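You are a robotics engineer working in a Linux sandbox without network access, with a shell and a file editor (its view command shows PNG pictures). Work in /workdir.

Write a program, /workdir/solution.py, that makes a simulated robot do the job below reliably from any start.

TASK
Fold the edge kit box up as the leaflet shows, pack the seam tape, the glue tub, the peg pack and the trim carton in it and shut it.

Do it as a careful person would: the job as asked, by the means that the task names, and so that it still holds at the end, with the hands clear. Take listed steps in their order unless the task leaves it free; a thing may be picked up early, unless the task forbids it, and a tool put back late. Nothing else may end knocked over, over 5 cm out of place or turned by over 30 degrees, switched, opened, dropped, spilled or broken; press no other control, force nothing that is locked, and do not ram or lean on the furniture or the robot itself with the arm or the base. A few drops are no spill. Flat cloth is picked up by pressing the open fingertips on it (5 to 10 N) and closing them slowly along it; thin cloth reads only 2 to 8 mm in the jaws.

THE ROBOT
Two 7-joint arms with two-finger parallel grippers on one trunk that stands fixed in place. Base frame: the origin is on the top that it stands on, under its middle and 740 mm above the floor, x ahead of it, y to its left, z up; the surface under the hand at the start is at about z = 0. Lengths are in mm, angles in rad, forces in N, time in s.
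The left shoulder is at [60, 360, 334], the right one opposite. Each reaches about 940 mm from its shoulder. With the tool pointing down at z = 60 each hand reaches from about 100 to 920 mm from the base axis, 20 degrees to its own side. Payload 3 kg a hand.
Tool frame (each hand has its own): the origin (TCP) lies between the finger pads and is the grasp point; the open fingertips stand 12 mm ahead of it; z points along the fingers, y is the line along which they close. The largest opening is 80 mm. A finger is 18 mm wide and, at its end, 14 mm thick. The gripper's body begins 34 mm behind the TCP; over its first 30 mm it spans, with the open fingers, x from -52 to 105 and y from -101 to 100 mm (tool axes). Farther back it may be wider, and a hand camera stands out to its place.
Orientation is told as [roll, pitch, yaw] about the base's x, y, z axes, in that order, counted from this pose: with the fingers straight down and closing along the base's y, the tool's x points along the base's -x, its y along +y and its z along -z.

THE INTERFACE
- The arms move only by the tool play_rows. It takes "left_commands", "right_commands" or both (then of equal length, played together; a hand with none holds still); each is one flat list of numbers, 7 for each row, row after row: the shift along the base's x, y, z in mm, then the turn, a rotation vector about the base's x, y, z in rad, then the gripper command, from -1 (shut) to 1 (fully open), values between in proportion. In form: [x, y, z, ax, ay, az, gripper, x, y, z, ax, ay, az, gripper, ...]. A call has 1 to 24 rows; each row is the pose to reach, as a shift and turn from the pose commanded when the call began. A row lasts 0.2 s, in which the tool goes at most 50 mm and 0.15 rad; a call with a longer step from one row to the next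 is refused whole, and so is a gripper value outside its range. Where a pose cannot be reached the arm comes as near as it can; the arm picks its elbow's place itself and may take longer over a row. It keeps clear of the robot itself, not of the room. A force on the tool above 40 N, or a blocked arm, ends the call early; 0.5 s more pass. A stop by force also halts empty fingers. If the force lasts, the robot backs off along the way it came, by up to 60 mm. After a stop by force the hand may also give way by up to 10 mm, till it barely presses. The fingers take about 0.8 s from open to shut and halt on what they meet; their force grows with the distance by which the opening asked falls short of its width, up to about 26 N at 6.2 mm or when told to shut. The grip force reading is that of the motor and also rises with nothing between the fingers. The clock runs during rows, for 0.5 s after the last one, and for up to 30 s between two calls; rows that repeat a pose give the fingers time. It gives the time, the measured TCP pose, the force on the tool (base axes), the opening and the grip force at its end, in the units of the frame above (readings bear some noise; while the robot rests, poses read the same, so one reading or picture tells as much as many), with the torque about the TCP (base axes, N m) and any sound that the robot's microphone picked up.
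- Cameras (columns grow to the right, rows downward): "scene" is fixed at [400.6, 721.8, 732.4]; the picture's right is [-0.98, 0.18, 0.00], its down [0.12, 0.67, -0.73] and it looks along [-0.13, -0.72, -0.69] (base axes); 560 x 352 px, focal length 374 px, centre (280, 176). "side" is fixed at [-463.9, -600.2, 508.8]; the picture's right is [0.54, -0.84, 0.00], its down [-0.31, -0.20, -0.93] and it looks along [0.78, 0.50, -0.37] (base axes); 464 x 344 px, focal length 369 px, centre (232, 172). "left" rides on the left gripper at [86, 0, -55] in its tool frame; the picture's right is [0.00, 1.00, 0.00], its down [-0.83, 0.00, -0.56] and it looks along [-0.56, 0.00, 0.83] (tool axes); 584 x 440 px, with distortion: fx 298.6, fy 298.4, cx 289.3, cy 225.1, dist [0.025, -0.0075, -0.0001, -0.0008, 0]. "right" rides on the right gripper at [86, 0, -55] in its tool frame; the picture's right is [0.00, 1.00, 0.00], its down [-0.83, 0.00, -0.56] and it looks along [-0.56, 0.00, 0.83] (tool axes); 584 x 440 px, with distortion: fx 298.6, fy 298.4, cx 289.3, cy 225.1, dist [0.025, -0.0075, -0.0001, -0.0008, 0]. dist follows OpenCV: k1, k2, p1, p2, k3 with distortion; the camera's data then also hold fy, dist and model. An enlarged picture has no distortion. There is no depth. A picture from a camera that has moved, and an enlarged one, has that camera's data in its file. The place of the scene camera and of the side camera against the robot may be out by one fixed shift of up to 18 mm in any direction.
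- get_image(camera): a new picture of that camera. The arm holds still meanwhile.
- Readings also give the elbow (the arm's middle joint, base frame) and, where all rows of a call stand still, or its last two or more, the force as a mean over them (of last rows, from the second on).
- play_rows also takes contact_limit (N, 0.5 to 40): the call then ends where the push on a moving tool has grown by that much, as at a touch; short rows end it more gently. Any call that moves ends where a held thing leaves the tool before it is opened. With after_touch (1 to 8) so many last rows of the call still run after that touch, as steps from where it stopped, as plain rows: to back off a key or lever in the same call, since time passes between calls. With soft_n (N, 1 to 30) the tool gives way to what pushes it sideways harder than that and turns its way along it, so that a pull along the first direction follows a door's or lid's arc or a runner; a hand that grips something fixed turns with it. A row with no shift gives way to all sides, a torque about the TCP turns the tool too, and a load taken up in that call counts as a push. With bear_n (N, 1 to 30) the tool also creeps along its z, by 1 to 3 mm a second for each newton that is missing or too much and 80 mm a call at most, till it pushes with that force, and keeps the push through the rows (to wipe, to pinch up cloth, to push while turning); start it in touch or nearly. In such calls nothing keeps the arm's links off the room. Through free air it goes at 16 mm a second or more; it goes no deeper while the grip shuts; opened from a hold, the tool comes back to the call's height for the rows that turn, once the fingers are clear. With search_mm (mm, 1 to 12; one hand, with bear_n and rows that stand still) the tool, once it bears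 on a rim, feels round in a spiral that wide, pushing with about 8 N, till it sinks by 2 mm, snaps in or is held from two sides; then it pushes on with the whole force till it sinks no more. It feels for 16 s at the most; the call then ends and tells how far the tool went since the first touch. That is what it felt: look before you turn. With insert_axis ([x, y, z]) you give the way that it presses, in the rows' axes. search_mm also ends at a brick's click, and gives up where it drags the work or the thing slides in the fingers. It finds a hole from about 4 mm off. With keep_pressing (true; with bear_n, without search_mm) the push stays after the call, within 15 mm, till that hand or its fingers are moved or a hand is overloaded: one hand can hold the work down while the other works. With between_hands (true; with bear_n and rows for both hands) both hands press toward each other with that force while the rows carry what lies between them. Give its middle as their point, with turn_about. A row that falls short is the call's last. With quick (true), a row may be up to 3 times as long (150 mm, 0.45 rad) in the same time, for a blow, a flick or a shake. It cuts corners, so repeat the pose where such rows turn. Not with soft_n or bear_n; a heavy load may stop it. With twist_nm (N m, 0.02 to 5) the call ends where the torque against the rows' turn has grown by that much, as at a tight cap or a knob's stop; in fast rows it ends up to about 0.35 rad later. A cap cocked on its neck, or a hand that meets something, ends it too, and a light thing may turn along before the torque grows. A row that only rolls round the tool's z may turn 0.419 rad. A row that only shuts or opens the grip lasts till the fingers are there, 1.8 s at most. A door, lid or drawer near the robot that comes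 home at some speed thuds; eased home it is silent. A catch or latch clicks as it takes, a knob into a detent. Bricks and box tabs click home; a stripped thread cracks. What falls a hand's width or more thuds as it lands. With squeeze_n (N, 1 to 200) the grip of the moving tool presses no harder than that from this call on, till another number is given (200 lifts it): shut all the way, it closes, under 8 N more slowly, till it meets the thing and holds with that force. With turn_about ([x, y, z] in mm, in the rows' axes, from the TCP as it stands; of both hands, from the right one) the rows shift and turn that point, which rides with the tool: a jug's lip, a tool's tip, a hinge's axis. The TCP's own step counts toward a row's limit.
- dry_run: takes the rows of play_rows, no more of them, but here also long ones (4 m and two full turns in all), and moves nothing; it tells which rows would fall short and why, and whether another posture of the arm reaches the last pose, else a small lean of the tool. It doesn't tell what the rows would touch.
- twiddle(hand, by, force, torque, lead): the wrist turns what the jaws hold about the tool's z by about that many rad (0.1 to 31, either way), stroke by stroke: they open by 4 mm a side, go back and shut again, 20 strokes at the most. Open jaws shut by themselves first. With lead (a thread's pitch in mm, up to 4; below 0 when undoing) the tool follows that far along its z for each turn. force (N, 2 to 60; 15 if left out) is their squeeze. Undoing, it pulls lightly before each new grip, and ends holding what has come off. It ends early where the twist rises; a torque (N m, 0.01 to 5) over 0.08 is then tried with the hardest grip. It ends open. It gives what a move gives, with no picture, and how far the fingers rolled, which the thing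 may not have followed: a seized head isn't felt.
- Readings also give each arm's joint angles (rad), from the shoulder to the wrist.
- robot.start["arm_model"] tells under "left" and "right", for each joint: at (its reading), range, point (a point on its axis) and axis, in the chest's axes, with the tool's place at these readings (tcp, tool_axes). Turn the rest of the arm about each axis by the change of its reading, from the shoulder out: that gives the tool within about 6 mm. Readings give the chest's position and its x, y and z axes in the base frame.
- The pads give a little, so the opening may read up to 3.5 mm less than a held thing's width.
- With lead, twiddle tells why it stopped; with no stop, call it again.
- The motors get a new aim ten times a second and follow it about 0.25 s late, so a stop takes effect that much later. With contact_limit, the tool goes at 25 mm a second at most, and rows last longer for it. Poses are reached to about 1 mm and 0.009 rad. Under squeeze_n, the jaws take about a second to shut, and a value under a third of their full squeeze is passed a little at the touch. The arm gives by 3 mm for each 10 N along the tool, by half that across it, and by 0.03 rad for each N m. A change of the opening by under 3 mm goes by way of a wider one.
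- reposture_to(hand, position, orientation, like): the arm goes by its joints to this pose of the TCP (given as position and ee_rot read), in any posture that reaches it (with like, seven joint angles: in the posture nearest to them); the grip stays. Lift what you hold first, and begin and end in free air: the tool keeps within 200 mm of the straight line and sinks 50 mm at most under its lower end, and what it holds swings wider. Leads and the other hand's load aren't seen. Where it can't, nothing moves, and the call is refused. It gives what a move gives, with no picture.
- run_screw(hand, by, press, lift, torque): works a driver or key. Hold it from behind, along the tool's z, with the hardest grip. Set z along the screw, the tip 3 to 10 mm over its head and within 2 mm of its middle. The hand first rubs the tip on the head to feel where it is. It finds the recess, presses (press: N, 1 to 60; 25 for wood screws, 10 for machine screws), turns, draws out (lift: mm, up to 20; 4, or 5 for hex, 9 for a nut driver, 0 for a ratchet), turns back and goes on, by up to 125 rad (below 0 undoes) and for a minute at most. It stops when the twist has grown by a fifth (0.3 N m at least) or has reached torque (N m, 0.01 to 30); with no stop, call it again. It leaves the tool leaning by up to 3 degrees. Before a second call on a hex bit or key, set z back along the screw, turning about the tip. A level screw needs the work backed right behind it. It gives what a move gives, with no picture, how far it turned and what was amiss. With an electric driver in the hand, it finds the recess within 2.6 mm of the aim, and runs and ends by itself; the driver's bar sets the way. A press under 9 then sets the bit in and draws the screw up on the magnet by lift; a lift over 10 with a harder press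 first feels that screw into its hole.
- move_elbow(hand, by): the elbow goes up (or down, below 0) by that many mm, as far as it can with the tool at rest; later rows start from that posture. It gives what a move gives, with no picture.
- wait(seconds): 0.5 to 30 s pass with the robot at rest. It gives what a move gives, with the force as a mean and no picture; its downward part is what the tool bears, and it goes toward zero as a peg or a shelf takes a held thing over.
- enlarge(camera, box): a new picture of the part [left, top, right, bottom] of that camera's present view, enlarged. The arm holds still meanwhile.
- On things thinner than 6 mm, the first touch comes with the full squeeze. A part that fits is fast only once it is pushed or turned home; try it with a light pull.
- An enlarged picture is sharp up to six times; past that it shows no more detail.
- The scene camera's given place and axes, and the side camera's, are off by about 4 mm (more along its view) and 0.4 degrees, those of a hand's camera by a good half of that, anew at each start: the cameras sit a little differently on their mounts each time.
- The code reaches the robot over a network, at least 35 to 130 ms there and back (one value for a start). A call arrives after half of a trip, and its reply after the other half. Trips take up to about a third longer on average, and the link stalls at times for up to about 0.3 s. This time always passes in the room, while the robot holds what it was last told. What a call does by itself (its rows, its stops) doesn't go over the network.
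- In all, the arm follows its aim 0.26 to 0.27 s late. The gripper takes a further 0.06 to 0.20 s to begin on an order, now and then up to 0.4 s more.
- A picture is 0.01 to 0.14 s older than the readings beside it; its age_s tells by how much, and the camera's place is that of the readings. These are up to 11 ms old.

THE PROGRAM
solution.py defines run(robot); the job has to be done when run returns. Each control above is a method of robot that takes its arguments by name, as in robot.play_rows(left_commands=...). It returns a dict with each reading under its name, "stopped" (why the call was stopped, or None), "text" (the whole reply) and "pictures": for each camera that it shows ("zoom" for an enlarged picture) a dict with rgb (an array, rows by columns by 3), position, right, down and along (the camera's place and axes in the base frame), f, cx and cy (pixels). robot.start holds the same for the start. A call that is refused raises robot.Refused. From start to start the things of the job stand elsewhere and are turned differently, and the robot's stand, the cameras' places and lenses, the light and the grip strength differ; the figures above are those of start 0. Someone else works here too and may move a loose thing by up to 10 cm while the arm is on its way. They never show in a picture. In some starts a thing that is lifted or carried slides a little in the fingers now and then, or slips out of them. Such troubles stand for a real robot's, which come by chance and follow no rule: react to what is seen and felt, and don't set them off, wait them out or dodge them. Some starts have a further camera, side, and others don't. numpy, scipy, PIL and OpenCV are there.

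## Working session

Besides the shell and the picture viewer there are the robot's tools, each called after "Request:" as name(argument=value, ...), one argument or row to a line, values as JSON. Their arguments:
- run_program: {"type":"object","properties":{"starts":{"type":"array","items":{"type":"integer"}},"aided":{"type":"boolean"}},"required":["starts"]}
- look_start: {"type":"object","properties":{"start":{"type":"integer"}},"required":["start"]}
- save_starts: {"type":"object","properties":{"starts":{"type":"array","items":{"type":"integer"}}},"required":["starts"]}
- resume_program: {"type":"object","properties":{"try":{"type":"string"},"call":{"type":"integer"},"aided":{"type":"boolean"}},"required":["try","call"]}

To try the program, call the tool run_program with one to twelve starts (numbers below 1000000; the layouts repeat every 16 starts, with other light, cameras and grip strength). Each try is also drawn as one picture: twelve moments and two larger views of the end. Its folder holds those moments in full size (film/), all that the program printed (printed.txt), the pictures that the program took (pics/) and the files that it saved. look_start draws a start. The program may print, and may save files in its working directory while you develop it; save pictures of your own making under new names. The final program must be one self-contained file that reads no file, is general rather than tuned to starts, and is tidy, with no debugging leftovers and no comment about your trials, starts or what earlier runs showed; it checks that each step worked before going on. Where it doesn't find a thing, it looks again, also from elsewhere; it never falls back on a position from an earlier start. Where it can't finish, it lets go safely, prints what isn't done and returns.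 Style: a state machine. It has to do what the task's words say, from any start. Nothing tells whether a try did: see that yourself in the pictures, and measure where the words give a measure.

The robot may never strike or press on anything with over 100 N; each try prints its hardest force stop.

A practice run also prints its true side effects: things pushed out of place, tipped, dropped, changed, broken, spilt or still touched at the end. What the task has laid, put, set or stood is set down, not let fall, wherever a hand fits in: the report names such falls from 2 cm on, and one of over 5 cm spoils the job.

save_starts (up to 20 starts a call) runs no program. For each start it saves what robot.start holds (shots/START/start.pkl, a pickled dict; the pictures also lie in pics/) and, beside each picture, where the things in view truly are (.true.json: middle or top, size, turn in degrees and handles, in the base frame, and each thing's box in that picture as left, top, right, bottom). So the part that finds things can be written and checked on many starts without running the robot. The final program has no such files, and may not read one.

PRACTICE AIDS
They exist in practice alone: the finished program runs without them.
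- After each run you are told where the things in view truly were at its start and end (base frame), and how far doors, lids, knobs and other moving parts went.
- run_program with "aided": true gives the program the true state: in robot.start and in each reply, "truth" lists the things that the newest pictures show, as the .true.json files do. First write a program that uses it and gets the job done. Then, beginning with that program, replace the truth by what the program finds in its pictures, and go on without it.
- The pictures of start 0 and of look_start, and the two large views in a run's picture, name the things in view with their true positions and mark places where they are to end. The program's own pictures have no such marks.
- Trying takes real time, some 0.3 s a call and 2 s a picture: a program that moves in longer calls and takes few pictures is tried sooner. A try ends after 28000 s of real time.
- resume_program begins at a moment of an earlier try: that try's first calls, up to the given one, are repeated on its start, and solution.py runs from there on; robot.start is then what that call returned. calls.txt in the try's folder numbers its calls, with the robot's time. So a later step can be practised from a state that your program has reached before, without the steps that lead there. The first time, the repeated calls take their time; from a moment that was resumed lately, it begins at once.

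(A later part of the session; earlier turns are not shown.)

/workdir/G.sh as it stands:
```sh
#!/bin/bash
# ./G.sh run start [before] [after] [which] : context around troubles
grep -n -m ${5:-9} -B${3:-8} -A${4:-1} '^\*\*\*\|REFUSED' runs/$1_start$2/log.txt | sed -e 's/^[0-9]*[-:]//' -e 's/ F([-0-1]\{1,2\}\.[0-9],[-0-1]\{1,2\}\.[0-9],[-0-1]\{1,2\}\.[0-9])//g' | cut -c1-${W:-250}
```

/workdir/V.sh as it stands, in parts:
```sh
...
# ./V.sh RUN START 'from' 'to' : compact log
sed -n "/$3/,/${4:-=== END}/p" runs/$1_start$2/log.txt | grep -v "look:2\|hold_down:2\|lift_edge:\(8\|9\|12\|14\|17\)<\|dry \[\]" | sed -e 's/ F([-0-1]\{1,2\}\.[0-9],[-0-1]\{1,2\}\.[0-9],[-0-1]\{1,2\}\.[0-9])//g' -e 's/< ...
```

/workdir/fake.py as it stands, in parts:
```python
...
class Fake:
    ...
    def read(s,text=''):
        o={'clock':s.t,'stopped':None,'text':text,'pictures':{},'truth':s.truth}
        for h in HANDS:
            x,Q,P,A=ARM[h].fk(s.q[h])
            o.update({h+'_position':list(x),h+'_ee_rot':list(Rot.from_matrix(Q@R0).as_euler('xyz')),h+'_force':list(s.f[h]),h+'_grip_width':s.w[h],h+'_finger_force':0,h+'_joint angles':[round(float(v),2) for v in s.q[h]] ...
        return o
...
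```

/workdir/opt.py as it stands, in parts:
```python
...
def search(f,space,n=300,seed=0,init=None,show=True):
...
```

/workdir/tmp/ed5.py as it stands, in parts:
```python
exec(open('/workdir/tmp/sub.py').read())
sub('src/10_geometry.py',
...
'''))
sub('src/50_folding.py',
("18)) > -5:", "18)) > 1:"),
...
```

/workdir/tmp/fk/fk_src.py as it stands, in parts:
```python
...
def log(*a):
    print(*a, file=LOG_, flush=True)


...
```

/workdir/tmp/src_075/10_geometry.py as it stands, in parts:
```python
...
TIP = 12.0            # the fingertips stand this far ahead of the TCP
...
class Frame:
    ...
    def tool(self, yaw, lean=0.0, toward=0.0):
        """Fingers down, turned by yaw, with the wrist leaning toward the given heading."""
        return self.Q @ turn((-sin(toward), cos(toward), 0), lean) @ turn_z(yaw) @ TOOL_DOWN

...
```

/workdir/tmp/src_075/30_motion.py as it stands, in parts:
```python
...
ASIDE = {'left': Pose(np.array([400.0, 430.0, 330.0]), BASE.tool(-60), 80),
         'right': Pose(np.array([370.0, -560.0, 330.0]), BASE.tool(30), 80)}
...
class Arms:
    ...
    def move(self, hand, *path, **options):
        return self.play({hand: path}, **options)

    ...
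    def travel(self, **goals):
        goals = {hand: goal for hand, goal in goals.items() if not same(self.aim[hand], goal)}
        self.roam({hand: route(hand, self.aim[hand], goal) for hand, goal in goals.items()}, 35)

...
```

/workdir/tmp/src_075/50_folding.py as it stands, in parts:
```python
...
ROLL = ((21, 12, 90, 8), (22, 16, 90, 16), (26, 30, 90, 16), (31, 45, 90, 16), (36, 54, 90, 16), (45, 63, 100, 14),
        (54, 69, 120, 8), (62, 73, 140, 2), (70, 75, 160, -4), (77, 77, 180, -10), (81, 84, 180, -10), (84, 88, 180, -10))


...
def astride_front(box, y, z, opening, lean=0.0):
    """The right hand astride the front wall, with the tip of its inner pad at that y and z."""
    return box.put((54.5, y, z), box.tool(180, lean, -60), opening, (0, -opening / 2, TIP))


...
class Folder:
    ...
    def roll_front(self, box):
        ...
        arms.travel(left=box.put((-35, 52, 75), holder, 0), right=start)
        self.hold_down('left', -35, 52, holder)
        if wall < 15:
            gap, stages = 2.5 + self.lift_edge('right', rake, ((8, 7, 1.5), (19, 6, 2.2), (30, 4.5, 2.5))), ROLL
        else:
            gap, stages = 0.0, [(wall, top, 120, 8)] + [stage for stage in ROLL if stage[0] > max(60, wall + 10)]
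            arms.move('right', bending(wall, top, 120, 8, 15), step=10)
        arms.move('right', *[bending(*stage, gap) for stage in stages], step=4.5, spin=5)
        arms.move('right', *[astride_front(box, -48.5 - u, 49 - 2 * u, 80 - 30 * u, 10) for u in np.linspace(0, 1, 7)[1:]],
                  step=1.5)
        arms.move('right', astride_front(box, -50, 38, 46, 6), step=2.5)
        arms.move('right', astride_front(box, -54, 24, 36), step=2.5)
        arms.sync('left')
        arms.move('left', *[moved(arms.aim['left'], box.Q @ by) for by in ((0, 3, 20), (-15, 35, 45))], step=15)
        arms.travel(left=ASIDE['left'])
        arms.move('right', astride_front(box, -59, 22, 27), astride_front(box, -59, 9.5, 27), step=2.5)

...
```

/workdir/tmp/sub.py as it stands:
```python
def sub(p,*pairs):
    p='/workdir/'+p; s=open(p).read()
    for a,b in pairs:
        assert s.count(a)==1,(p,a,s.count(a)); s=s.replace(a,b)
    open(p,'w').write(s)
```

```bash
cd /workdir && for d in runs/071_start*; do echo "## $d"; awk '/=== roll and lock/{f=1} f{print} /=== turn in the back/{exit}' $d/log.txt | grep -E "lift_edge:2[0-9]|roll_front:23|TROUBLE|hand [0-9-]" | sed -e 's/ L([^)]*) F([^)]*) w0.0//' -e 's/<[a-z_]*:[0-9]*//' -e 's/ t[0-9]* / /' -e 's/ q[lr]([^)]*)//g' | tail -n +3| head -5 | cut -c1-135; done
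```

```text
## runs/071_start16
## runs/071_start18
235 lift_edge:21   R(-7.2,-184.0,51.9) F(0.4,-2.1,-0.7) w79.9 | IW=8 WT=10 FW=20 (272.8,-18.2,27.5)
236 roll_front:23   R(-7.3,-124.5,84.0) F(-2.0,-2.3,1.2) w79.8 | IW=14 WT=56 FW=31 (272.9,-18.4,27.5)
237 roll_front:23   R(17.6,-110.8,77.9) F(0.6,-2.0,2.1) w79.8 | IW=11 WT=76 FW=58 LS=85 RFE=85 LFE=85 RS=86 (272.7,-18.3,27.3)
238 roll_front:23   R(53.3,-97.1,57.9) F(-0.1,-1.0,1.3) w80.0 | RFE=87 WT=81 IW=9 FW=75 LFE=88 (272.8,-18.4,27.3)
239 roll_front:23   R(53.3,-88.1,44.5) F(-2.4,-0.6,3.5) w80.1 | RFE=93 WT=91 FW=82 IW=11 LS=90 RS=90 LFE=94 (273.0,-18.4,27.3)
## runs/071_start21
246 lift_edge:21   R(-7.1,-183.7,52.6) F(-0.9,-2.4,-0.4) w79.9 | IW=9 WT=10 FW=21 (272.4,-18.1,27.1)
247 roll_front:23   R(-6.2,-123.4,83.5) F(0.1,-2.0,0.5) w79.5 | IW=14 WT=58 FW=31 (272.4,-18.2,27.1)
248 roll_front:23   R(18.3,-111.1,77.1) F(-1.4,-1.3,1.4) w79.4 | IW=11 WT=78 FW=57 LS=84 RFE=84 LFE=84 RS=84 (272.4,-18.1,27.3)
249 roll_front:23   R(53.2,-97.8,56.9) F(-0.7,0.1,2.5) w79.9 | RFE=93 WT=84 IW=9 FW=72 LFE=91 (272.3,-18.0,27.2)
250 roll_front:23   R(53.4,-88.7,44.1) F(-0.5,0.3,3.9) w80.0 | RFE=98 WT=93 FW=80 IW=11 LS=90 RS=90 LFE=97 (272.4,-18.3,27.3)
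## runs/071_start22
## runs/071_start24
269 lift_edge:21   L(-35.2,50.9,3.9) F(-0.6,3.6,26.7) w0.1 R(-5.8,-184.1,51.7) w80.2 | IW=8 WT=9 FW=20 (273.5,-17.7,27.1)
270 roll_front:23   L(-35.3,50.7,3.9) F(-0.4,3.6,25.7) w0.1 R(-7.3,-124.6,82.5) F(-1.2,-1.1,1.1) w80.1 | IW=14 WT=58 FW=30 (273.5,-17.7
271 roll_front:23   L(-35.4,50.7,3.9) F(-0.7,4.7,25.3) w0.1 R(17.9,-111.1,76.9) F(1.6,-1.0,2.2) w80.2 | IW=12 WT=77 FW=57 LS=84 RFE=84 
272 roll_front:23   L(-35.4,50.6,3.9) F(0.2,1.5,24.3) w0.1 R(52.9,-98.0,58.0) F(1.3,-0.1,1.6) w80.2 | RFE=92 WT=81 IW=9 FW=74 LFE=91 (2
273 roll_front:23   L(-35.4,50.8,3.9) F(-0.2,1.2,24.9) w0.1 R(52.8,-89.0,45.0) F(-0.4,-0.5,4.4) w80.2 | RFE=98 WT=90 FW=81 IW=11 LS=89 
## runs/071_start26
299 lift_edge:21   L(-36.8,50.5,3.9) F(-0.9,4.7,24.2) w0.1 R(-8.2,-184.8,51.2) F(-1.1,-1.6,-1.0) w79.6 | IW=9 WT=10 FW=20 (272.4,-16.8,
300 roll_front:23   L(-36.9,50.4,3.9) F(0.0,3.6,25.5) w0.1 R(-7.8,-124.5,83.4) w79.6 | WT=-1 FW=3 IW=-1 (272.4,-17.0,27.0)
*** TROUBLE in roll and lock the front wall: FORCED
321 lift_edge:21   L(-35.9,51.4,4.1) F(0.4,4.1,23.7) w0.2 R(-8.0,-195.8,12.4) F(0.5,-7.4,0.8) w79.9 | IW=1 WT=2 FW=9 (272.4,-16.3,27.1)
322 lift_edge:21   L(-35.8,51.4,4.1) F(-0.4,3.8,23.2) w0.2 R(-8.2,-190.6,32.6) F(0.0,-2.8,-0.2) w79.8 | IW=6 WT=6 FW=16 (272.4,-16.2,27
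## runs/071_start27
245 lift_edge:21   R(-8.0,-183.8,51.9) F(1.1,-1.4,-0.5) w80.1 | IW=8 WT=9 FW=21 (273.8,-18.1,27.2)
246 roll_front:23   R(-7.6,-124.6,83.2) F(-1.1,-1.7,2.6) w79.9 | IW=14 WT=57 FW=31 (273.8,-18.2,27.2)
247 roll_front:23   R(18.1,-111.7,77.6) F(0.8,-2.0,1.6) w79.8 | IW=11 WT=77 FW=57 LS=86 RFE=84 LFE=85 RS=85 (273.7,-18.3,27.2)
248 roll_front:23   R(52.6,-96.9,57.0) F(0.3,-0.9,3.0) w79.8 | RFE=91 WT=83 IW=9 FW=73 LFE=88 (273.9,-18.4,27.3)
249 roll_front:23   R(53.3,-88.5,43.8) F(-1.6,-1.8,3.6) w79.8 | RFE=96 WT=94 FW=80 IW=11 LS=90 RS=90 LFE=94 (273.8,-18.3,27.2)
## runs/071_start28
231 lift_edge:21   L(-34.8,51.8,3.9) F(0.5,3.6,24.0) w0.3 R(-6.8,-184.2,51.4) w80.2 | IW=8 WT=9 FW=20 (272.8,-17.3,27.4)
232 roll_front:23   L(-34.9,51.7,3.9) F(0.4,4.0,23.0) w0.3 R(-6.8,-123.0,83.2) w80.2 | WT=4 FW=4 IW=-2 (272.8,-17.3,27.3)
233 roll_front:23   L(-34.9,51.6,3.9) F(0.8,3.4,23.4) w0.3 R(18.2,-111.3,76.7) w80.2 |  (272.8,-17.3,27.3)
234 roll_front:23   L(-35.0,51.5,3.9) F(-0.1,2.7,22.9) w0.3 R(54.2,-97.3,57.0) w80.2 |  (272.8,-17.3,27.3)
235 roll_front:23   L(-34.9,51.5,3.9) F(0.9,3.4,23.8) w0.3 R(53.6,-88.6,43.0) w80.2 |  (272.8,-17.3,27.3)
## runs/071_start29
261 lift_edge:21   L(-35.8,52.1,4.0) F(0.4,3.6,25.2) w0.2 R(-8.8,-184.2,50.7) F(-0.3,-1.5,-0.1) w80.0 | IW=9 WT=10 FW=20 (273.2,-18.1,2
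262 roll_front:23   L(-35.8,52.2,4.0) F(1.3,4.5,25.3) w0.2 R(-7.9,-125.0,82.2) F(-0.7,-2.9,2.4) w80.1 | IW=14 WT=58 FW=30 (273.2,-18.1,
263 roll_front:23   L(-36.0,52.2,4.0) F(0.7,2.8,26.0) w0.2 R(17.8,-111.8,76.6) F(-0.8,-1.3,1.8) w79.5 | IW=11 WT=79 FW=56 LS=84 RFE=84 
264 roll_front:23   L(-35.7,52.0,4.0) F(0.7,3.8,24.1) w0.2 R(52.6,-97.9,58.2) F(-2.4,-0.9,2.6) w80.0 | RFE=90 WT=84 IW=9 FW=70 LFE=90 (
265 roll_front:23   L(-36.0,52.0,4.0) F(1.0,4.2,25.0) w0.2 R(52.5,-89.8,45.1) F(-2.3,-3.2,6.2) w79.6 | RFE=95 WT=94 IW=11 FW=76 LS=90 R
## runs/071_start31
252 lift_edge:21   R(-6.6,-184.7,51.8) F(0.9,-1.4,0.1) w79.9 | IW=8 WT=9 FW=20 (273.4,-16.7,27.1)
253 roll_front:23   R(-7.1,-123.6,84.4) w79.8 | WT=-1 FW=3 IW=-1 (273.5,-16.6,27.2)
254 roll_front:23   R(18.5,-111.3,77.4) w79.8 |  (273.5,-16.6,27.2)
255 roll_front:23   R(52.1,-96.5,57.9) w79.8 |  (273.5,-16.6,27.2)
256 roll_front:23   R(52.9,-88.1,42.8) F(-1.1,0.0,-0.2) w79.8 |  (273.5,-16.6,27.2)
```

```bash
cd /workdir && cat tmp/o3.py | head -5; cat > tmp/rolltab.py <<'E'
import sys,re,glob
for run in sys.argv[1:]:
  for d in sorted(glob.glob(f'runs/{run}_start*')):
    L=open(d+'/log.txt').read().split('\n'); A={}; out=[]; on=False; last=None; seen=0
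    for l in L:
        if '=== roll and lock' in l:
            seen+=1; on=seen==1
            if on: out.append('ears %s/%s sides %s/%s'%(A.get('LFE'),A.get('RFE'),A.get('LS'),A.get('RS')))
        if '|' in l and 'FIT' not in l: A.update({k:int(v) for k,v in re.findall(r'\b([A-Z]+)=(-?\d+)\b',l)})
        m=re.search(r'roll_front:(2[3-7])',l.split('<')[0]) if on else None
        if m and 'R(' in l:
            r=re.search(r'R\(([^)]*)\)( F\([^)]*\))?',l); p=[float(v) for v in r.group(1).split(',')]
            f=[float(v) for v in r.group(2)[3:-1].split(',')] if r.group(2) else [0,0,0]
            if p[0]>45 and p[2]<52 and m.group(1) in('23','24','26'): out.append(f"[{p[1]:.1f} z{p[2]-0.3*f[2]:.1f} F{f[2]:.0f} {A.get('FW')}/{A.get('WT')}/{A.get('IW')} e{A.get('RFE')}]")
    print(d[5:],*out)
E
python3 tmp/rolltab.py 069 071 075 | cut -c1-170
```

```text
TRIES = 4
plain_move_ = Arms.move
def move_(self, hand, *path, **o):
    if o.get('spin') == 5 and len(path) > 8:
        y0 = [x for x in self.robot.start['truth'] if x['name'] == 'box leaflet']
069_start0 ears 83/82 sides 81/83 [-73.8 z37.6 F24 88/90/13 e104] [-69.1 z45.4 F4 88/90/10 e98]
069_start1 ears 83/81 sides 82/82 [-74.4 z36.7 F17 87/93/16 e97] [-72.1 z24.1 F5 87/97/44 e90] [-66.4 z23.7 F3 87/97/39 e90]
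069_start10 ears 83/80 sides 82/83 [-73.8 z37.2 F17 86/92/18 e97] [-71.8 z25.0 F3 88/95/46 e90] [-67.2 z24.6 F2 88/95/40 e90]
069_start13 ears 82/81 sides 82/82 [-74.8 z38.0 F22 87/91/13 e102] [-70.0 z43.2 F3 85/84/28 e92]
069_start14 ears 81/80 sides 82/83 [-73.7 z37.3 F17 87/92/16 e97]
069_start2 ears 84/80 sides 82/83
069_start3 ears 82/81 sides 82/83 [-73.5 z37.9 F14 82/86/28 e97] [-70.3 z25.5 F4 88/49/92 e90]
069_start4 ears 82/82 sides 82/82 [-74.7 z37.6 F16 86/92/19 e97] [-71.3 z24.4 F3 88/94/46 e90] [-66.8 z24.4 F2 88/94/41 e90]
069_start6
069_start7 ears 82/83 sides 82/83 [-71.9 z37.4 F8 90/97/14 e96] [-68.0 z25.1 F2 90/98/38 e91] [-65.6 z24.3 F3 90/98/36 e90]
069_start8 ears 82/81 sides 82/82 [-73.1 z38.0 F21 86/92/14 e101] [-70.5 z24.4 F2 88/88/53 e90]
069_start9 ears 82/83 sides 82/83 [-75.1 z38.4 F11 87/95/14 e95] [-71.1 z25.4 F3 87/97/41 e90] [-67.6 z25.1 F3 87/97/39 e90]
071_start16
071_start18 ears 84/83 sides 87/88 [-88.1 z43.5 F4 82/91/11 e93] [-73.4 z45.7 F2 81/94/10 e89] [-69.1 z36.9 F5 84/88/28 e89]
071_start21 ears 82/81 sides 87/87 [-88.7 z42.9 F4 80/93/11 e98]
071_start22
071_start24 ears 82/81 sides 86/86 [-89.0 z43.7 F4 81/90/11 e98] [-75.4 z42.8 F7 80/92/14 e92] [-73.4 z36.4 F10 83/84/34 e92]
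071_start26 ears 84/80 sides 87/87
071_start27 ears 84/82 sides 87/87 [-88.5 z42.7 F4 80/94/11 e96] [-75.1 z42.9 F8 80/93/14 e89] [-73.0 z36.4 F9 82/80/39 e89]
071_start28 ears 81/82 sides 86/87 [-88.6 z43.0 F0 4/4/-2 e82] [-74.7 z43.2 F0 4/4/-2 e82] [-73.2 z36.4 F0 4/4/-2 e82]
071_start29 ears 82/81 sides 86/87 [-89.8 z43.2 F6 76/94/11 e95] [-73.4 z44.3 F8 77/93/13 e95] [-72.5 z36.6 F10 80/76/44 e95]
071_start31 ears 83/80 sides 86/87 [-88.1 z42.9 F-0 3/-1/-1 e80] [-73.9 z42.9 F0 3/-1/-1 e80] [-72.6 z36.8 F0 3/-1/-1 e80]
075_start208 ears 84/81 sides 87/87 [-88.8 z42.8 F5 85/88/12 e97] [-73.0 z43.8 F4 85/94/9 e91] [-71.7 z36.3 F6 85/88/29 e89]
075_start209
075_start210 ears 82/81 sides 86/87 [-90.4 z43.4 F4 78/93/12 e96] [-74.4 z44.6 F4 78/93/13 e94] [-72.2 z35.9 F10 80/77/43 e94]
075_start211 ears 82/81 sides 86/87 [-89.4 z43.6 F3 78/93/12 e95] [-74.3 z43.7 F5 80/93/12 e91] [-72.6 z37.7 F9 81/82/36 e91]
075_start212 ears 82/83 sides 86/86 [-91.0 z44.3 F13 62/92/20 e98] [-76.4 z44.9 F12 65/82/31 e109] [-72.7 z39.4 F23 70/76/38 e114]
075_start214 ears 82/82 sides 86/87 [-89.5 z42.2 F2 25/58/2 e82] [-78.9 z44.2 F11 44/107/4 e91] [-79.5 z37.9 F20 44/116/-2 e93]
075_start215 ears 82/81 sides 86/87 [-89.1 z43.7 F9 70/94/14 e98] [-75.1 z44.7 F10 70/91/18 e98] [-72.1 z37.9 F18 75/74/42 e101]
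075_start216 ears 82/82 sides 89/87 [-88.5 z43.7 F10 69/93/16 e99] [-76.2 z45.0 F11 69/90/19 e99] [-72.6 z37.4 F21 74/73/44 e102]
075_start218 ears 81/82 sides 86/88 [-90.1 z43.7 F4 78/93/12 e93] [-75.8 z43.9 F9 77/93/14 e89] [-72.2 z37.0 F8 81/80/39 e93]
075_start219 ears 82/81 sides 87/86 [-89.2 z42.7 F4 82/92/11 e98] [-73.8 z43.8 F3 82/94/11 e89] [-71.8 z36.7 F6 82/85/33 e89]
075_start220 ears 82/84 sides 87/88 [-88.8 z43.1 F4 80/92/12 e95] [-73.6 z44.1 F4 80/92/14 e89] [-72.3 z37.2 F9 81/80/38 e89]
075_start223
```

```bash
cd /workdir && grep -h "TROUBLE in roll" runs/07[1]_start*/log.txt runs/069_start*/log.txt | cut -c1-150 | sort | uniq -c | sort -rn | head; for s in 21 29 18; do grep -h "roll_front:\(29\|30\)\|lock_front" runs/071_start$s/log.txt | grep -h "hand \|would\|STOP" | sed -e 's/<[a-z_]*:[0-9]*//' | cut -c1-220 | head -3; done; grep -n "" tmp/d5.py | head -40; ls runs | grep 070
```

```text
      4 *** TROUBLE in roll and lock the front wall: FORCED
      3 *** TROUBLE in roll and lock the front wall: the front wall stands at 53 degrees
      3 *** TROUBLE in roll and lock the front wall: the front wall stands at 48 degrees
      3 *** TROUBLE in roll and lock the front wall: the front wall stands at 46 degrees
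      2 *** TROUBLE in roll and lock the front wall: the inner wall does not close up to the front wall
      2 *** TROUBLE in roll and lock the front wall: a pose is out of reach
      1 *** TROUBLE in roll and lock the front wall: stopped in row 7 (left hand): the arm was blocked (arm near the robot's body); the commanded pose is now 
      1 *** TROUBLE in roll and lock the front wall: stopped in row 5 (right hand): the force on the tool passed its limit at 42 N (the readings are from afte
      1 *** TROUBLE in roll and lock the front wall: stopped in row 4 (right hand): the force on the tool passed its limit at 45 N (the readings are from afte
      1 *** TROUBLE in roll and lock the front wall: stopped in row 2 (right hand): the force on the tool passed its limit at 40 N (the readings are from afte
281 t520 roll_front:30   R(55.2,-69.0,19.3) w30.8 | IW=50 (274.0,-23.0,26.7) STOP stopped in row 5 (right hand): the held thing left the tool; the commanded pose is now the measured one
244 t487 roll_front:30   R(54.9,-69.0,19.8) w30.6 | IW=50 WT=96 (273.4,-20.2,27.3) STOP stopped in row 5 (right hand): the held thing left the tool; the commanded pose is now the measured one
252 t503 lock_front:10   R(55.4,-78.5,6.4) F(-4.7,-1.6,22.2) w9.5 | IW=95 WT=86 (268.8,-13.1,27.4) heard: click, click STOP stopped in row 9 (left hand): the arm was blocked (arm near the other arm); the commanded pose i
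1:"""d5.py 'from state' 'stop state' 'old' 'new1' 'new2' ... : posture figures for source variants"""
2:import re,sys,os,glob,multiprocessing as mp; sys.path.insert(0,'/workdir')
3:FROM,STOP,OLD=sys.argv[1:4]
4:def one(new):
5:    G={'__name__':'x'}
6:    t=open('/workdir/fake2.py').read().split("if __name__")[0].replace("open('fk_src.py','w').write(src)","assert OLD_ in src; src=src.replace(OLD_,NEW_)")
7:    G.update(OLD_=OLD,NEW_=new); exec(t,G)
8:    import numpy as np, armsim
9:    from kin import ARM
10:    r=G['Fake2'](int(os.environ.get('N',10))); r.wall=664; r.show=0; rows=[]
11:    G['STOP_AT_']=STOP
12:    for n in('tour',): setattr(G['Bench'],n,lambda s:s.arms.home())
13:    G['Packer'].clear_table=lambda s:None
14:    def note(s=r):
15:        if (G['D_']['job'].state==FROM or rows) and (rows or re.match(os.environ.get('AT',''),s.at)):
16:            P={h:G['Pose'](*ARM[h].fk(s.q[h])[:2]) for h in('left','right')}
17:            d=min(G['hand_sdf_'](G['HP_']@P[h].R.T+P[h].p,P[o]) for h,o in(('left','right'),('right','left')))
18:            LF=G['D_']['job'].bench.leaflet; x,y,z=LF.local(G['HP_']@P['left'].R.T+P['left'].p).T; lf=np.maximum(np.maximum(np.abs(y)-210,(np.abs(x)-96*(1-z/265))*0.94),z-265).min(); s.lf=min(getattr(s,'lf',999),lf); s.lz=min(getattr(s,'lz',999),z.min())
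19:            rows.append((s.at,armsim.gap(s.q['left'],s.q['right']),s.q['left'].copy(),s.q['right'].copy(),d,min(G['shoulder_room'](h,P[h]) for h in ['left'])))
20:    r.note=note; G['run'](r)
21:    a=min(rows,key=lambda x:x[1][0]); b=min(rows,key=lambda x:x[4][0]); L=np.array([x[2] for x in rows]); R=np.array([x[3] for x in rows])
22:    m=lambda h,Q:np.minimum(Q-ARM[h].rng[:,0],ARM[h].rng[:,1]-Q).min(0)
23:    import itertools
24:    if os.environ.get('STEPS'):
25:        for at,g in itertools.groupby(rows,lambda x:x[0]):
26:            g=list(g); w=min(g,key=lambda x:x[1][0])
27:            if w[1][0]<int(os.environ['STEPS']): print('    ',new[-14:],at.split('<')[0],f'{w[1][0]:.0f}',*w[1][1:],f'h{min(x[4][0] for x in g):.0f}',np.round(w[2],1),np.round(w[3],1))
28:    if os.environ.get('STEPS'): print([(v[2],round(v[0])) for k,v in r.marks.items() if k[1]=='reach'])
29:    return f'{new[-46:]:46} arms {a[1][0]:.0f} {a[0].split("<")[0]} hands {b[4][0]:.0f} {b[4][1]} {b[0].split("<")[0]} | L q6 {L[:,5].min():.2f} q3 {abs(L[:,2]).max():.2f} lim{m("left",L).argmin()+1} {m("left",L).min():.2f} room {min(x[5] for x in rows):.0f} | R q6 {R[:,5].min():.2f} lim{m("right",R).argmin()+1} {m("right",R).min():.2f} err {max([-v[0] for k,v in r.marks.items() if k[1]=="reach"] or [0]):.0f} leaf {r.lf:.0f} low {r.lz:.0f}'
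30:if __name__=='__main__':
31:    with mp.Pool(os.cpu_count(),maxtasksperchild=1) as p:
32:        for l in p.imap(one,[OLD]+sys.argv[4:]): print(l,flush=True)
070_start16
070_start18
070_start21
070_start22
070_start24
070_start27
070_start28
070_start31
```

```bash
cd /workdir && python3 - <<'E'
exec(open('/workdir/tmp/sub.py').read())
sub('src/50_folding.py',("        arms.travel(left=ASIDE['left'])\n        arms.move('right', astride_front(box, -59, 22","        arms.move('right', astride_front(box, -59, 22"))
E
STEPS=30 AT=roll_front python3 tmp/d5.py 'roll and lock the front wall' 'turn in the back ears' '((0, 3, 20), (-15, 35, 45))' | cut -c1-200; grep -A3 "^252 " runs/071_start18/joints.txt | cut -c1-200; grep "^25[01] " runs/071_start18/joints.txt;  grep "^25[012] " runs/071_start18/log.txt | cut -c1-260
```

```text
     (-15, 35, 45)) roll_front:27 18 l67 bulge h20 [ 1.2  0.4 -0.1  2.8 -0.  -0.4 -1.5] [ 1.   0.3 -0.2  2.6  0.3  0.2 -3. ]
     (-15, 35, 45)) roll_front:29 18 l67 bulge h21 [ 1.2  0.4 -0.1  2.9 -0.  -0.4 -1.5] [ 1.   0.3 -0.2  2.6  0.3  0.2 -3. ]
     (-15, 35, 45)) roll_front:30 18 hand bulge h55 [ 1.3  0.2 -0.1  3.   0.  -0.3 -1.5] [ 1.   0.4 -0.1  2.6  0.3  0.2 -3.1]
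     (-15, 35, 45)) lock_front:3 18 hand bulge h55 [ 1.3  0.2 -0.1  3.   0.  -0.3 -1.5] [ 1.   0.4 -0.1  2.6  0.3  0.2 -3.1]
     (-15, 35, 45)) lock_front:10 18 hand bulge h55 [ 1.3  0.2 -0.1  3.   0.  -0.3 -1.5] [ 1.   0.4 -0.1  2.6  0.3  0.2 -3.1]
     (-15, 35, 45)) lock_front:14 18 hand bulge h55 [ 1.3  0.2 -0.1  3.   0.  -0.3 -1.5] [ 1.   0.4 -0.1  2.6  0.3  0.2 -3.1]
[('look:2<fold_front_ear:6', -40)]
((0, 3, 20), (-15, 35, 45))                    arms 18 roll_front:29 hands 20 cam roll_front:27 | L q6 -0.39 q3 0.50 lim4 0.01 room -0 | R q6 -0.04 lim4 0.09 err 40 leaf 119 low 23
252 lock_front:10<fold_front:9 1.248 0.257 -0.016 2.974 0.084 -0.349 -1.517 0.88 0.396 -0.052 2.604 0.117 0.14 -2.904
253 let_go:9<recover:1 1.248 0.257 -0.016 2.974 0.084 -0.349 -1.517 0.88 0.396 -0.052 2.604 0.119 0.138 -2.904
254 let_go:14<recover:1 1.25 0.241 -0.017 2.978 0.087 -0.337 -1.518 0.88 0.396 -0.052 2.604 0.119 0.14 -2.904
255 let_go:14<recover:1 1.25 0.241 -0.017 2.978 0.087 -0.337 -1.518 0.901 0.257 -0.084 2.639 0.072 0.244 -2.869
250 lock_front:6<fold_front:9 1.248 0.257 -0.016 2.974 0.084 -0.349 -1.517 0.878 0.38 -0.051 2.611 0.133 0.15 -2.918
251 lock_front:6<fold_front:9 1.248 0.257 -0.016 2.974 0.084 -0.349 -1.517 0.888 0.38 -0.061 2.609 0.126 0.152 -2.911
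250 t499 lock_front:6<fold_front:9 wait  R(54.8,-74.4,11.5) F(-0.2,-1.5,3.0) w17.4 | IW=93 WT=75 (270.9,-17.0,27.5)
251 t501 lock_front:6<fold_front:9 wait  R(55.0,-78.5,11.3) F(-0.3,-0.6,3.2) w9.3 | IW=109 WT=71 (268.7,-13.7,27.4)
252 t503 lock_front:10<fold_front:9   R(55.4,-78.5,6.4) F(-4.7,-1.6,22.2) w9.5 | IW=95 WT=86 (268.8,-13.1,27.4) heard: click, click STOP stopped in row 9 (left hand): the arm was blocked (arm near the other arm); the commanded pose is now the measured one
```

```bash
cd /workdir && STEPS=60 AT=roll_front python3 tmp/d5.py 'roll and lock the front wall' 'turn in the back ears' '((0, 3, 20), (-15, 35, 45))' '((0, 3, 20), (-15, 40, 22))' '((0, 3, 20), (0, 35, 25), (20, 58, 25))' '((0, 3, 20), (0, 35, 25), (40, 70, 25))' '((0, 3, 20), (0, 35, 25), (30, 65, 30), (75, 95, 30))' '((0, 3, 20), (-35, 25, 25))' | grep -v "^\[\|lock_front:\(3\|14\|15\|16\|17\|19\|2[0-9]\)\|roll_front:\(1[0-9]\|2[0-8]\)\|lift_edge\|hold_down\|look" | cut -c1-190
```

```text
     (-15, 40, 22)) roll_front:29 18 l67 bulge h21 [ 1.2  0.4 -0.1  2.9 -0.  -0.4 -1.5] [ 1.   0.3 -0.2  2.6  0.3  0.2 -3. ]
     (-15, 40, 22)) roll_front:30 41 hand bulge h58 [ 1.3  0.3 -0.1  3.   0.  -0.4 -1.5] [ 1.   0.4 -0.1  2.6  0.3  0.2 -3.1]
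     (-15, 40, 22)) lock_front:10 41 hand bulge h58 [ 1.3  0.3 -0.1  3.   0.  -0.4 -1.5] [ 1.   0.4 -0.1  2.6  0.3  0.2 -3.1]
     (-15, 35, 45)) roll_front:29 18 l67 bulge h21 [ 1.2  0.4 -0.1  2.9 -0.  -0.4 -1.5] [ 1.   0.3 -0.2  2.6  0.3  0.2 -3. ]
     (-15, 35, 45)) roll_front:30 18 hand bulge h55 [ 1.3  0.2 -0.1  3.   0.  -0.3 -1.5] [ 1.   0.4 -0.1  2.6  0.3  0.2 -3.1]
     (-15, 35, 45)) lock_front:10 18 hand bulge h55 [ 1.3  0.2 -0.1  3.   0.  -0.3 -1.5] [ 1.   0.4 -0.1  2.6  0.3  0.2 -3.1]
     (-15, 35, 45)) lock_front:18 58 l67 bulge h33 [ 1.3  0.2 -0.1  3.   0.  -0.3 -1.5] [ 1.1  0.2 -0.3  2.7  0.2  0.2 -3. ]
      (20, 58, 25)) roll_front:29 18 l67 bulge h21 [ 1.2  0.4 -0.1  2.9 -0.  -0.4 -1.5] [ 1.   0.3 -0.2  2.6  0.3  0.2 -3. ]
      (20, 58, 25)) roll_front:30 48 hand bulge h30 [ 1.2  0.3 -0.1  3.  -0.1 -0.5 -1.5] [ 1.   0.4 -0.1  2.6  0.3  0.2 -3.1]
      (20, 58, 25)) lock_front:10 48 hand bulge h30 [ 1.2  0.3 -0.1  3.  -0.1 -0.5 -1.5] [ 1.   0.4 -0.1  2.6  0.3  0.2 -3.1]
((0, 3, 20), (0, 35, 25), (20, 58, 25))        arms 18 roll_front:29 hands 5 body lock_front:18 | L q6 -0.45 q3 0.51 lim4 0.00 room -12 | R q6 -0.04 lim4 0.09 err 40 leaf 119 low 23
((0, 3, 20), (0, 35, 25), (40, 70, 25))        arms 18 roll_front:29 hands 4 body lock_front:18 | L q6 -0.50 q3 0.55 lim4 0.00 room -22 | R q6 -0.04 lim4 0.09 err 40 leaf 119 low 23
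      (40, 70, 25)) roll_front:29 18 l67 bulge h11 [ 1.2  0.4 -0.1  2.9 -0.  -0.4 -1.5] [ 1.   0.3 -0.2  2.6  0.3  0.2 -3. ]
      (40, 70, 25)) roll_front:30 60 hand bulge h11 [ 1.4  0.3 -0.5  3.  -0.4 -0.5 -1.3] [ 1.   0.4 -0.1  2.6  0.3  0.2 -3.1]
      (40, 70, 25)) lock_front:10 60 hand bulge h11 [ 1.4  0.3 -0.5  3.  -0.4 -0.5 -1.3] [ 1.   0.4 -0.1  2.6  0.3  0.2 -3.1]
      (75, 95, 30)) roll_front:29 18 l67 bulge h13 [ 1.2  0.4 -0.1  2.9 -0.  -0.4 -1.5] [ 1.   0.3 -0.2  2.6  0.3  0.2 -3. ]
 20), (0, 35, 25), (30, 65, 30), (75, 95, 30)) arms 18 roll_front:29 hands 13 body roll_front:29 | L q6 -0.55 q3 2.34 lim4 0.00 room -35 | R q6 -0.04 lim4 0.09 err 40 leaf 113 low 23
     (-35, 25, 25)) roll_front:29 18 l67 bulge h21 [ 1.2  0.4 -0.1  2.9 -0.  -0.4 -1.5] [ 1.   0.3 -0.2  2.6  0.3  0.2 -3. ]
     (-35, 25, 25)) roll_front:30 37 hand l6 h45 [ 1.4  0.3 -0.1  2.9  0.1 -0.4 -1.5] [ 1.   0.4 -0.1  2.6  0.3  0.2 -3.1]
     (-35, 25, 25)) lock_front:10 37 hand l6 h45 [ 1.4  0.3 -0.1  2.9  0.1 -0.4 -1.5] [ 1.   0.4 -0.1  2.6  0.3  0.2 -3.1]
     (-35, 25, 25)) lock_front:18 50 l67 bulge h44 [ 1.4  0.3 -0.1  2.9  0.1 -0.4 -1.5] [ 1.1  0.2 -0.3  2.7  0.2  0.2 -3. ]
```

```bash
cd /workdir && python3 - <<'E'
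exec(open('/workdir/tmp/sub.py').read())
sub('src/50_folding.py',
("((0, 3, 20), (-15, 35, 45))","((0, 3, 20), (-15, 40, 22))"),
("""        (54, 69, 120, 8), (62, 73, 140, 2), (70, 75, 160, -4), (77, 77, 180, -10), (81, 84, 180, -10), (84, 88, 180, -10))
""","""        (53, 69, 122, 8), (59, 73, 146, 0), (64, 75, 168, -9), (68, 76, 180, -18))

# The stages of closing it, with the hand astride: y and z of the inner pad's tip, the opening and the lean.
PUSH_UPRIGHT = ((-61, 67, 80, 33), (-59, 66, 64, 33), (-58, 66, 52, 33), (-52, 65, 46, 33), (-46, 64, 46, 33))
PRESS_IN = ((-47, 54, 41, 22), (-48, 45, 38, 10), (-50, 36, 35, 5), (-54, 24, 32, 0))
"""),
("box.tool(180, lean, -60), opening, (0, -opening / 2, TIP))","box.tool(180, lean, -85), opening, (0, -opening / 2, TIP))"),
("""        arms.move('right', *[astride_front(box, -48.5 - u, 49 - 2 * u, 80 - 30 * u, 10) for u in np.linspace(0, 1, 7)[1:]],
                  step=1.5)
        arms.move('right', astride_front(box, -50, 38, 46, 6), step=2.5)
        arms.move('right', astride_front(box, -54, 24, 36), step=2.5)
""","""        for stages in (PUSH_UPRIGHT, PRESS_IN):
            arms.move('right', *[astride_front(box, *stage) for stage in stages], step=2, spin=3)
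"""))
E
STEPS=40 AT=roll_front python3 tmp/d5.py 'roll and lock the front wall' 'turn in the back ears' 'box.tool(180, lean, -85)' 'box.tool(180, lean, -70)' 'box.tool(180, lean, -55)' | grep -v "lock_front:\(3\|14\|15\|16\|17\|19\|2[0-9]\)\|roll_front:\(1[0-9]\)\|lift_edge\|hold_down\|look:2 " | cut -c1-190
```

```text
[('look:2<fold_front_ear:6', -40)]
[('look:2<fold_front_ear:6', -40)]
box.tool(180, lean, -85)                       arms 50 roll_front:25 hands 18 cam roll_front:25 | L q6 -0.41 q3 0.51 lim4 0.01 room -0 | R q6 -0.04 lim7 0.01 err 40 leaf 119 low 23
box.tool(180, lean, -70)                       arms 48 roll_front:25 hands 18 cam roll_front:25 | L q6 -0.41 q3 0.51 lim4 0.01 room -0 | R q6 -0.04 lim7 0.01 err 40 leaf 119 low 23
     80, lean, -55) roll_front:25 18 l67 bulge h18 [ 1.2  0.4 -0.1  2.8 -0.  -0.4 -1.5] [ 1.   0.3 -0.2  2.6  0.3  0.2 -3. ]
     80, lean, -55) roll_front:27 17 l67 bulge h19 [ 1.2  0.4 -0.1  2.9 -0.  -0.4 -1.5] [ 1.   0.3 -0.2  2.6  0.3  0.2 -3. ]
[('look:2<fold_front_ear:6', -40)]
box.tool(180, lean, -55)                       arms 17 roll_front:27 hands 18 cam roll_front:25 | L q6 -0.41 q3 0.51 lim4 0.01 room -0 | R q6 -0.04 lim7 0.01 err 40 leaf 119 low 23
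```

```bash
cd /workdir && W=230 ./G.sh 075 209 7 0 2 | tail -16; echo; W=230 ./G.sh 075 223 5 0 2 | tail -7; echo;  W=230 ./G.sh 075 211 4 0 1
```

```text
33 can_follow:3<get_at:9 dry []
34 can_follow:3<get_at:11 dry []
35 t60 take:3<fetch:2   R(157.1,-587.0,121.9) w65.5 qr(-0.79,-0.40,-0.42,3.03,-0.36,0.74,-0.08) |  
36 t61 take:3<fetch:2   R(150.0,-587.0,115.9) w65.5 qr(-0.68,-0.41,-0.59,3.03,-0.48,0.74,-0.02) |  
  SPOT glue tub 1.73 (141.0,-576.0,0.0) moved(1.0,0.0) err(0.0,0.0) 0 z[0.0, 23.0] tilt0 pic [(37, 'right')]
38 t63 grasp:2<take:9   R(144.6,-579.5,46.6) w65.5 ql(0.18,-0.67,-0.36,2.67,-0.24,1.12,-1.04) qr(0.12,-0.09,-1.43,3.03,-0.55,0.39,0.03) |   row 6: the arm would meet the robot's body; short by 7.0 mm and 0.0 rad)
*** TROUBLE in clear the table: a pose is out of reach
-
60 t99 get_at:3<clear_table:5   L(343.2,521.0,318.5) w79.9 |  (245.9,-174.9,19.1)
61 can_follow:3<get_at:9 dry []
62 can_follow:3<get_at:11 dry []
63 t104 take:3<fetch:2   R(158.1,-585.2,120.0) w66.4 qr(-0.76,-0.39,-0.45,3.03,-0.38,0.74,-0.06) |  
64 t106 take:3<fetch:2   R(150.0,-586.2,115.3) w66.4 qr(-0.70,-0.40,-0.56,3.03,-0.46,0.74,-0.03) |  
  SPOT glue tub 1.72 (141.0,-576.0,0.0) moved(1.0,0.0) err(0.0,0.0) 0 z[0.0, 23.0] tilt0 pic [(65, 'right')]
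66 t108 grasp:2<take:9   R(143.9,-578.6,45.8) w66.4 ql(0.16,-0.67,-0.34,2.67,-0.23,1.13,-1.05) qr(0.13,-0.08,-1.43,3.03,-0.54,0.39,0.02) |   row 6: the arm would meet the robot's body; short by 6.0 mm and 0.0 rad)
*** TROUBLE in clear the table: a pose is out of reach

-
74 can_follow:3<get_at:9 dry []
75 can_follow:3<get_at:11 dry []
76 t122 take:3<fetch:2   R(276.2,-315.9,113.0) w67.4 qr(0.53,-0.35,-0.27,3.03,-0.37,0.83,-0.18) |  
  SPOT glue tub 1.73 (261.0,-336.0,0.0) moved(1.0,-4.0) err(1.0,0.0) 0 z[0.0, 23.0] tilt0 pic [(77, 'right')]
78 t124 grasp:2<take:9   R(266.6,-330.1,46.3) w70.5 ql(0.16,-0.67,-0.34,2.67,-0.23,1.13,-1.06) qr(1.48,-0.10,-1.35,3.03,-0.66,0.55,-0.00) |   row 6: the arm would meet the robot's body; short by 7.0 mm and 0.0 rad)
*** TROUBLE in clear the table: a pose is out of reach

77 can_follow:3<get_at:11 dry []
78 t137 take:3<fetch:2   R(69.8,-155.9,111.7) w55.4 qr(2.40,-0.47,-0.85,3.02,-0.73,1.01,-0.02) |  
  SPOT peg pack 1.79 (87.0,-178.0,-46.0) moved(-1.0,-2.0) err(-1.0,-1.0) 0 z[0.0, 22.0] tilt0 pic [(79, 'right')]
80 t138 grasp:2<take:9   R(75.0,-163.7,79.9) w55.4 ql(0.18,-0.68,-0.35,2.67,-0.24,1.13,-1.04) qr(2.63,-0.42,-1.16,3.04,-0.91,0.92,0.07) |   row 3: the arm would meet the robot's body; short by 21.0 mm and 0.017 rad)
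*** TROUBLE in clear the table: a pose is out of reach
```

```bash
cd /workdir && awk '/=== pack the seam/{f=1} f{print}' runs/075_start219/log.txt | grep "slide\|SPOT\|HELD\|TROUBLE\|stow\|release" | sed -e 's/<[a-z_]*:[0-9]*//' -e 's/ t[0-9]* / /' -e 's/ pic .*//' | cut -c1-150 | head -32; echo; W=200 ./G.sh 075 212 4 0 1
```

```text
  SPOT seam tape 1.80 (371.0,-384.0,0.0) moved(0.0,0.0) err(-1.0,0.0) 0 z[0.0, 19.0] tilt0
  HELD seam tape -3 true -1.5 z[32.0, 51.0] tilt0
487 convey:1   R(14.3,44.9,69.4) w54.0 |  (316.0,-55.8,-9.6)
489 lower:6   R(337.6,-13.4,10.4) F(-0.2,0.7,0.9) w54.0 |   touch
490 release:1   R(14.4,44.3,10.5) w61.9 |  (315.9,-55.7,-9.7)
491 stow:12   R(15.2,44.4,42.5) w61.9 |  (315.9,-55.7,-9.7)
  SPOT seam tape 1.81 (338.4,-13.1,0.0) moved(0.0,1.0) err(0.4,0.9) 0 z[3.0, 22.0] tilt0 inbox(14.8,47.0)
495 slide:7   R(-31.8,46.2,41.3) w38.0 |  (316.0,-55.5,-9.7)
496 slide:8   R(-31.7,45.6,22.3) F(1.3,-0.5,-0.3) w11.2 |  (315.9,-55.7,-9.7) touch
497 slide:8   R(-32.1,45.5,22.0) F(-1.4,-0.3,0.1) w0.1 |  (315.9,-55.7,-9.7) touch
*** TROUBLE in pack the seam tape: a finger came down on the seam tape
  SPOT seam tape 1.79 (336.0,-12.0,0.0) moved(0.0,4.0) err(1.0,2.0) 0 z[3.0, 22.0] tilt0 inbox(12.3,47.5)
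521 stow_again:4   R(12.3,47.1,80.3) F(-0.7,-0.5,-0.5) w65.6 |  (316.0,-55.6,-9.7)
522 grasp:2   R(12.3,46.6,38.4) w63.5 |  (315.9,-55.7,-9.7)
523 grasp:3   R(11.7,47.1,10.3) F(0.2,1.3,0.7) w63.5 |  (315.9,-55.7,-9.7)
524 grasp:5   R(11.9,47.1,10.2) w53.8 |  (315.9,-55.7,-9.7)
525 convey:1   R(12.3,46.5,68.6) w53.8 |  (316.0,-55.6,-9.7)
526 convey:1   R(14.8,45.8,69.2) w53.8 |  (316.0,-55.6,-9.7)
528 lower:6   R(338.3,-14.3,10.3) F(0.8,0.2,0.6) w53.8 |   touch
529 release:1   R(15.1,44.6,10.3) w61.7 |  (315.9,-55.7,-9.7)
530 stow:12   R(14.9,46.2,41.9) w61.7 |  (315.9,-55.7,-9.7)
531 look_in:2   R(15.4,45.4,88.8) F(1.7,-0.0,-0.2) w61.7 |  (316.0,-55.6,-9.7)
532 look_in:4   R(0.2,-1.8,170.3) w79.8 |  (315.8,-55.8,-9.6)
  SPOT seam tape 1.82 (338.4,-14.9,0.0) moved(0.0,-1.0) err(0.4,2.1) 0 z[3.0, 22.0] tilt0 inbox(15.2,45.0)
534 slide:7   R(-31.6,43.1,41.6) F(-0.2,0.6,1.0) w40.0 |  (315.9,-55.7,-9.7)
535 slide:8   R(-32.6,43.5,22.3) F(-0.7,0.4,1.5) w12.8 |  (315.9,-55.6,-9.7) touch
536 slide:8   R(-32.0,43.8,11.0) w0.0 |  (315.9,-55.6,-9.7)
537 slide:10   R(8.4,43.5,10.5) w0.0 |  (316.4,-55.7,-9.6)
538 slide:11   R(4.9,44.1,10.4) w0.0 |  (316.4,-55.7,-9.6)
539 look_in:2   R(5.1,43.4,87.6) w0.0 |  (316.3,-55.5,-9.6)
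540 look_in:4   R(0.1,-1.8,170.4) F(1.1,-0.5,0.5) w80.0 |  (316.5,-55.8,-9.7)
  SPOT seam tape 1.73 (372.8,-20.2,0.0) moved(3.0,-0.0) err(1.8,1.8) 0 z[3.0, 22.0] tilt0 inbox(50.0,45.5)

199 t361 hold_side:5<fold_front_ear:1   L(89.3,25.9,23.9) w35.5 |  (263.4,-49.0,-0.2)
200 t364 hold_side:6<fold_front_ear:1   L(86.5,25.8,24.1) w2.7 | RS=90 (264.6,-48.6,-0.3)
201 t366 carry:1<fold_front_ear:2   L(86.6,25.8,24.2) w2.7 |  (267.0,-51.9,11.8)
  FIT FAILED 0.3s (267.6,-51.7,11.9) n148 0.65 err(0.7,-0.0,0.1) RFE=-17/-13 RBE=-17/-13 RS=94/90 LFE=-17/-13 LBE=-17/-13 LS=87/86
*** TROUBLE in turn in the right front ear: the box is not where it was
```

```bash
cd /workdir && diff tmp/src_071/60_packing.py src/60_packing.py | grep "^<" | head -60 | cut -c1-150; grep "take:\|grasp" runs/069_start1/log.txt | head -12 | cut -c1-170; cat kin.py | head -30
```

```text
<     return kept_off('right', raised(grip, CARRY_HEIGHT), 5)
< def haul(item, start, place):
<     """The way on which the held item is carried, without being turned, to over that place."""
<     return route('right', start, raised(item_grip(item, place, start.R), CARRY_HEIGHT, 0))
<         return min(*map(self.bench.clearance, (grip, raised(grip, CARRY_HEIGHT), hover(grip))),
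<         lengthwise = item.length < 75 and leans[0] > 0
<         for yaw in place.yaw + np.arange(0, 360, 15 if item.round else 90 if lengthwise else 180):
<             for lean in leans:
<                 grip = item_grip(item, place, BASE.tool(yaw, lean, yaw))
<                 x, y, _ = wrist_place('right', grip)
<                 reach = shoulder_room('right', grip, raised(grip, CARRY_HEIGHT), hover(grip)) + (lean / 2 or -8)
<                 if abs(wrap(yaw - math.degrees(math.atan2(y, x)) - 45)) < 150 and reach > 0:
<                     gap = min(reach, self.room(grip, space))
<                     effort = lean + span(item, place, grip.R) + 0.04 * abs(wrap(yaw - 90))
<                     options += [(effort - 2 * min(gap, 10), grip)] * int(gap > 0)
<     def handy_spot(self, item, R):
<         """The nearest spot at which the hand, turned as R, can put the item, and the upright hand can take it."""
<             if self.room(item_grip(item, place, R), space) > 10 and self.grips(item, place):
<     def spot(self, item, foot=0.0):
<         """Find the item in the hand's picture, about where it is thought to be. Tells whether it lay there."""
<         score, place = fit_item(self.bench.view('right'), item, known, foot)
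<         if score < 0.85:
<         place = Frame(*place.o[:2], known.yaw + (0 if item.round else wrap(place.yaw - known.yaw, 0, 180)))
<         self.bench.places[item] = place
<         return np.linalg.norm(place.o - known.o) < 15 and abs(place.yaw - known.yaw) < 15
<         """Grip the item and lift it, unless it is found to lie elsewhere by now. Tells whether it is held."""
<         arms, known = self.arms, self.bench.places[item]
<         arms.move('right', *self.approach(grip))
<         if not self.spot(item):
<             return False
<         place = self.bench.places[item]
<         grip = item_grip(item, place, turn_z(place.yaw - known.yaw) @ grip.R)
<         return True
<         """Lower the held item till it bears on something. Tells whether that was about at the pose `grip`."""
<         if not self.arms.feel('right', raised(grip, 8, 0), 3, step=5):
<     def set_down(self, place, R, *path):
<         """Carry the held item along the path and put it at that place. Tells whether the table was free there."""
<         grip = item_grip(item, place, R)
<             return False
<         self.spot(item)
<         return True
<             self.arms.shift('right', (self.arms.tip('right')[2] - GRIP_HEIGHT + 3) * DOWN, contact_limit=2.5, step=3)
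<             start = in_lane(self.arms.aim['right'])
<             end = in_lane(raised(item_grip(self.held.item, place, ACROSS), CARRY_HEIGHT))
<             self.set_down(place, ACROSS, start, *route('right', start, end))
<         """Carry the item, without turning it, to a handier place, or back if that place is not free."""
<         if self.take(item, grip):
<             origin = self.bench.places[item]
<             for goal in (Frame(*place.o[:2], origin.yaw), origin):
<                 start = self.arms.aim['right']
<                 if self.set_down(goal, start.R, *haul(item, start, goal)):
<                     break
<             self.put_aside()
<                 place = self.handy_spot(item, grip.R)
<                 if place and self.can_follow(grip, *haul(item, lifted(grip), place)):
<         score, seen = fit_item(self.bench.view('right'), item, gate, CARRY_HEIGHT, reach=25)
<         crept = box.local(seen.o)[1] - GATE[1]
<         self.stow(item, crept if score > 0.85 and abs(crept) > 3 else 0.0)
<     def stow(self, item, crept=0.0):
<         if item.slide:
18 t26 take:3<fetch:2   R(261.5,-511.4,116.7) w70.1 qr(-0.36,-0.35,-0.28,3.03,-0.38,0.69,-0.29) |  
20 t29 grasp:2<take:9   R(251.8,-510.4,35.7) w70.1 qr(-0.15,0.05,-0.52,3.02,-0.46,0.29,-0.22) |  
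21 t31 grasp:3<take:9   R(247.6,-510.5,7.9) w70.1 |  
22 t33 grasp:5<take:9   R(247.6,-510.6,7.9) w55.4 |  
23 t35 convey:1<take:10   R(247.1,-510.7,39.1) F(-0.1,0.5,-1.3) w55.4 qr(-0.14,0.03,-0.55,3.03,-0.50,0.31,-0.20) |  
34 t57 take:3<fetch:2   R(162.6,-577.1,111.8) w65.8 |  
36 t59 grasp:2<take:9   R(146.0,-576.1,35.6) w65.8 |  
37 t62 grasp:3<take:9   R(139.9,-574.1,7.6) F(-0.9,-0.3,0.4) w65.8 |  
38 t63 grasp:5<take:9   R(139.9,-574.1,7.6) w48.7 |  
39 t65 convey:1<take:10   R(140.0,-574.6,39.5) w48.7 |  
350 t743 take:3<get_at:7   R(355.8,-585.6,117.6) w69.7 |  
352 t745 grasp:2<take:9   R(354.4,-583.2,35.7) w69.7 |  
import numpy as np, pickle, math
from scipy.spatial.transform import Rotation as Rot
def rod(k,a):
    K=np.array([[0,-k[2],k[1]],[k[2],0,-k[0]],[-k[1],k[0],0]])
    return np.eye(3)+math.sin(a)*K+(1-math.cos(a))*K@K
class Arm:
    def __init__(s,start,h):
        m=start['arm_model'][h]; c=np.array([0,0,334.])
        s.at=np.array(m['at']); s.rng=np.array(m['range']); s.pt=np.array(m['point'])+c
        s.ax=np.array(m['axis']); s.ax/=np.linalg.norm(s.ax,axis=1)[:,None]
        s.tcp=np.array(m['tcp'])+c; s.Rt=np.array(m['tool_axes']).T
    def fk(s,q):
        R=np.eye(3); t=np.zeros(3); P=[];A=[];Ts=[]
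        for i in range(7):
            P.append(R@s.pt[i]+t); A.append(R@s.ax[i])
            Q=rod(s.ax[i],q[i]-s.at[i]); t=t+R@(s.pt[i]-Q@s.pt[i]); R=R@Q; Ts.append((R,t))
        return R@s.tcp+t,R@s.Rt,np.array(P),np.array(A)
    def ik(s,p,R,q,margin=0.03,it=60,qref=None):
        q=q.copy(); lo=s.rng[:,0]+margin; hi=s.rng[:,1]-margin; mid=(lo+hi)/2
        for k in range(it):
            x,Q,P,A=s.fk(q)
            e=np.r_[(p-x)/300,Rot.from_matrix(R@Q.T).as_rotvec()]
            n=np.linalg.norm(e)
            if n<1e-3 and k>5: break
            if n>0.4: e*=0.4/n
            J=np.vstack([np.cross(A,x-P).T/300,A.T])
            w=np.ones(7)
            for _ in range(3):
                Jw=J*w; Ji=(Jw.T@np.linalg.inv(Jw@Jw.T+1e-4*np.eye(6)))*w[:,None]
                u=(q-mid)/(hi-mid); g=-0.05*u**5 if qref is None else 0.2*(qref-q)
```

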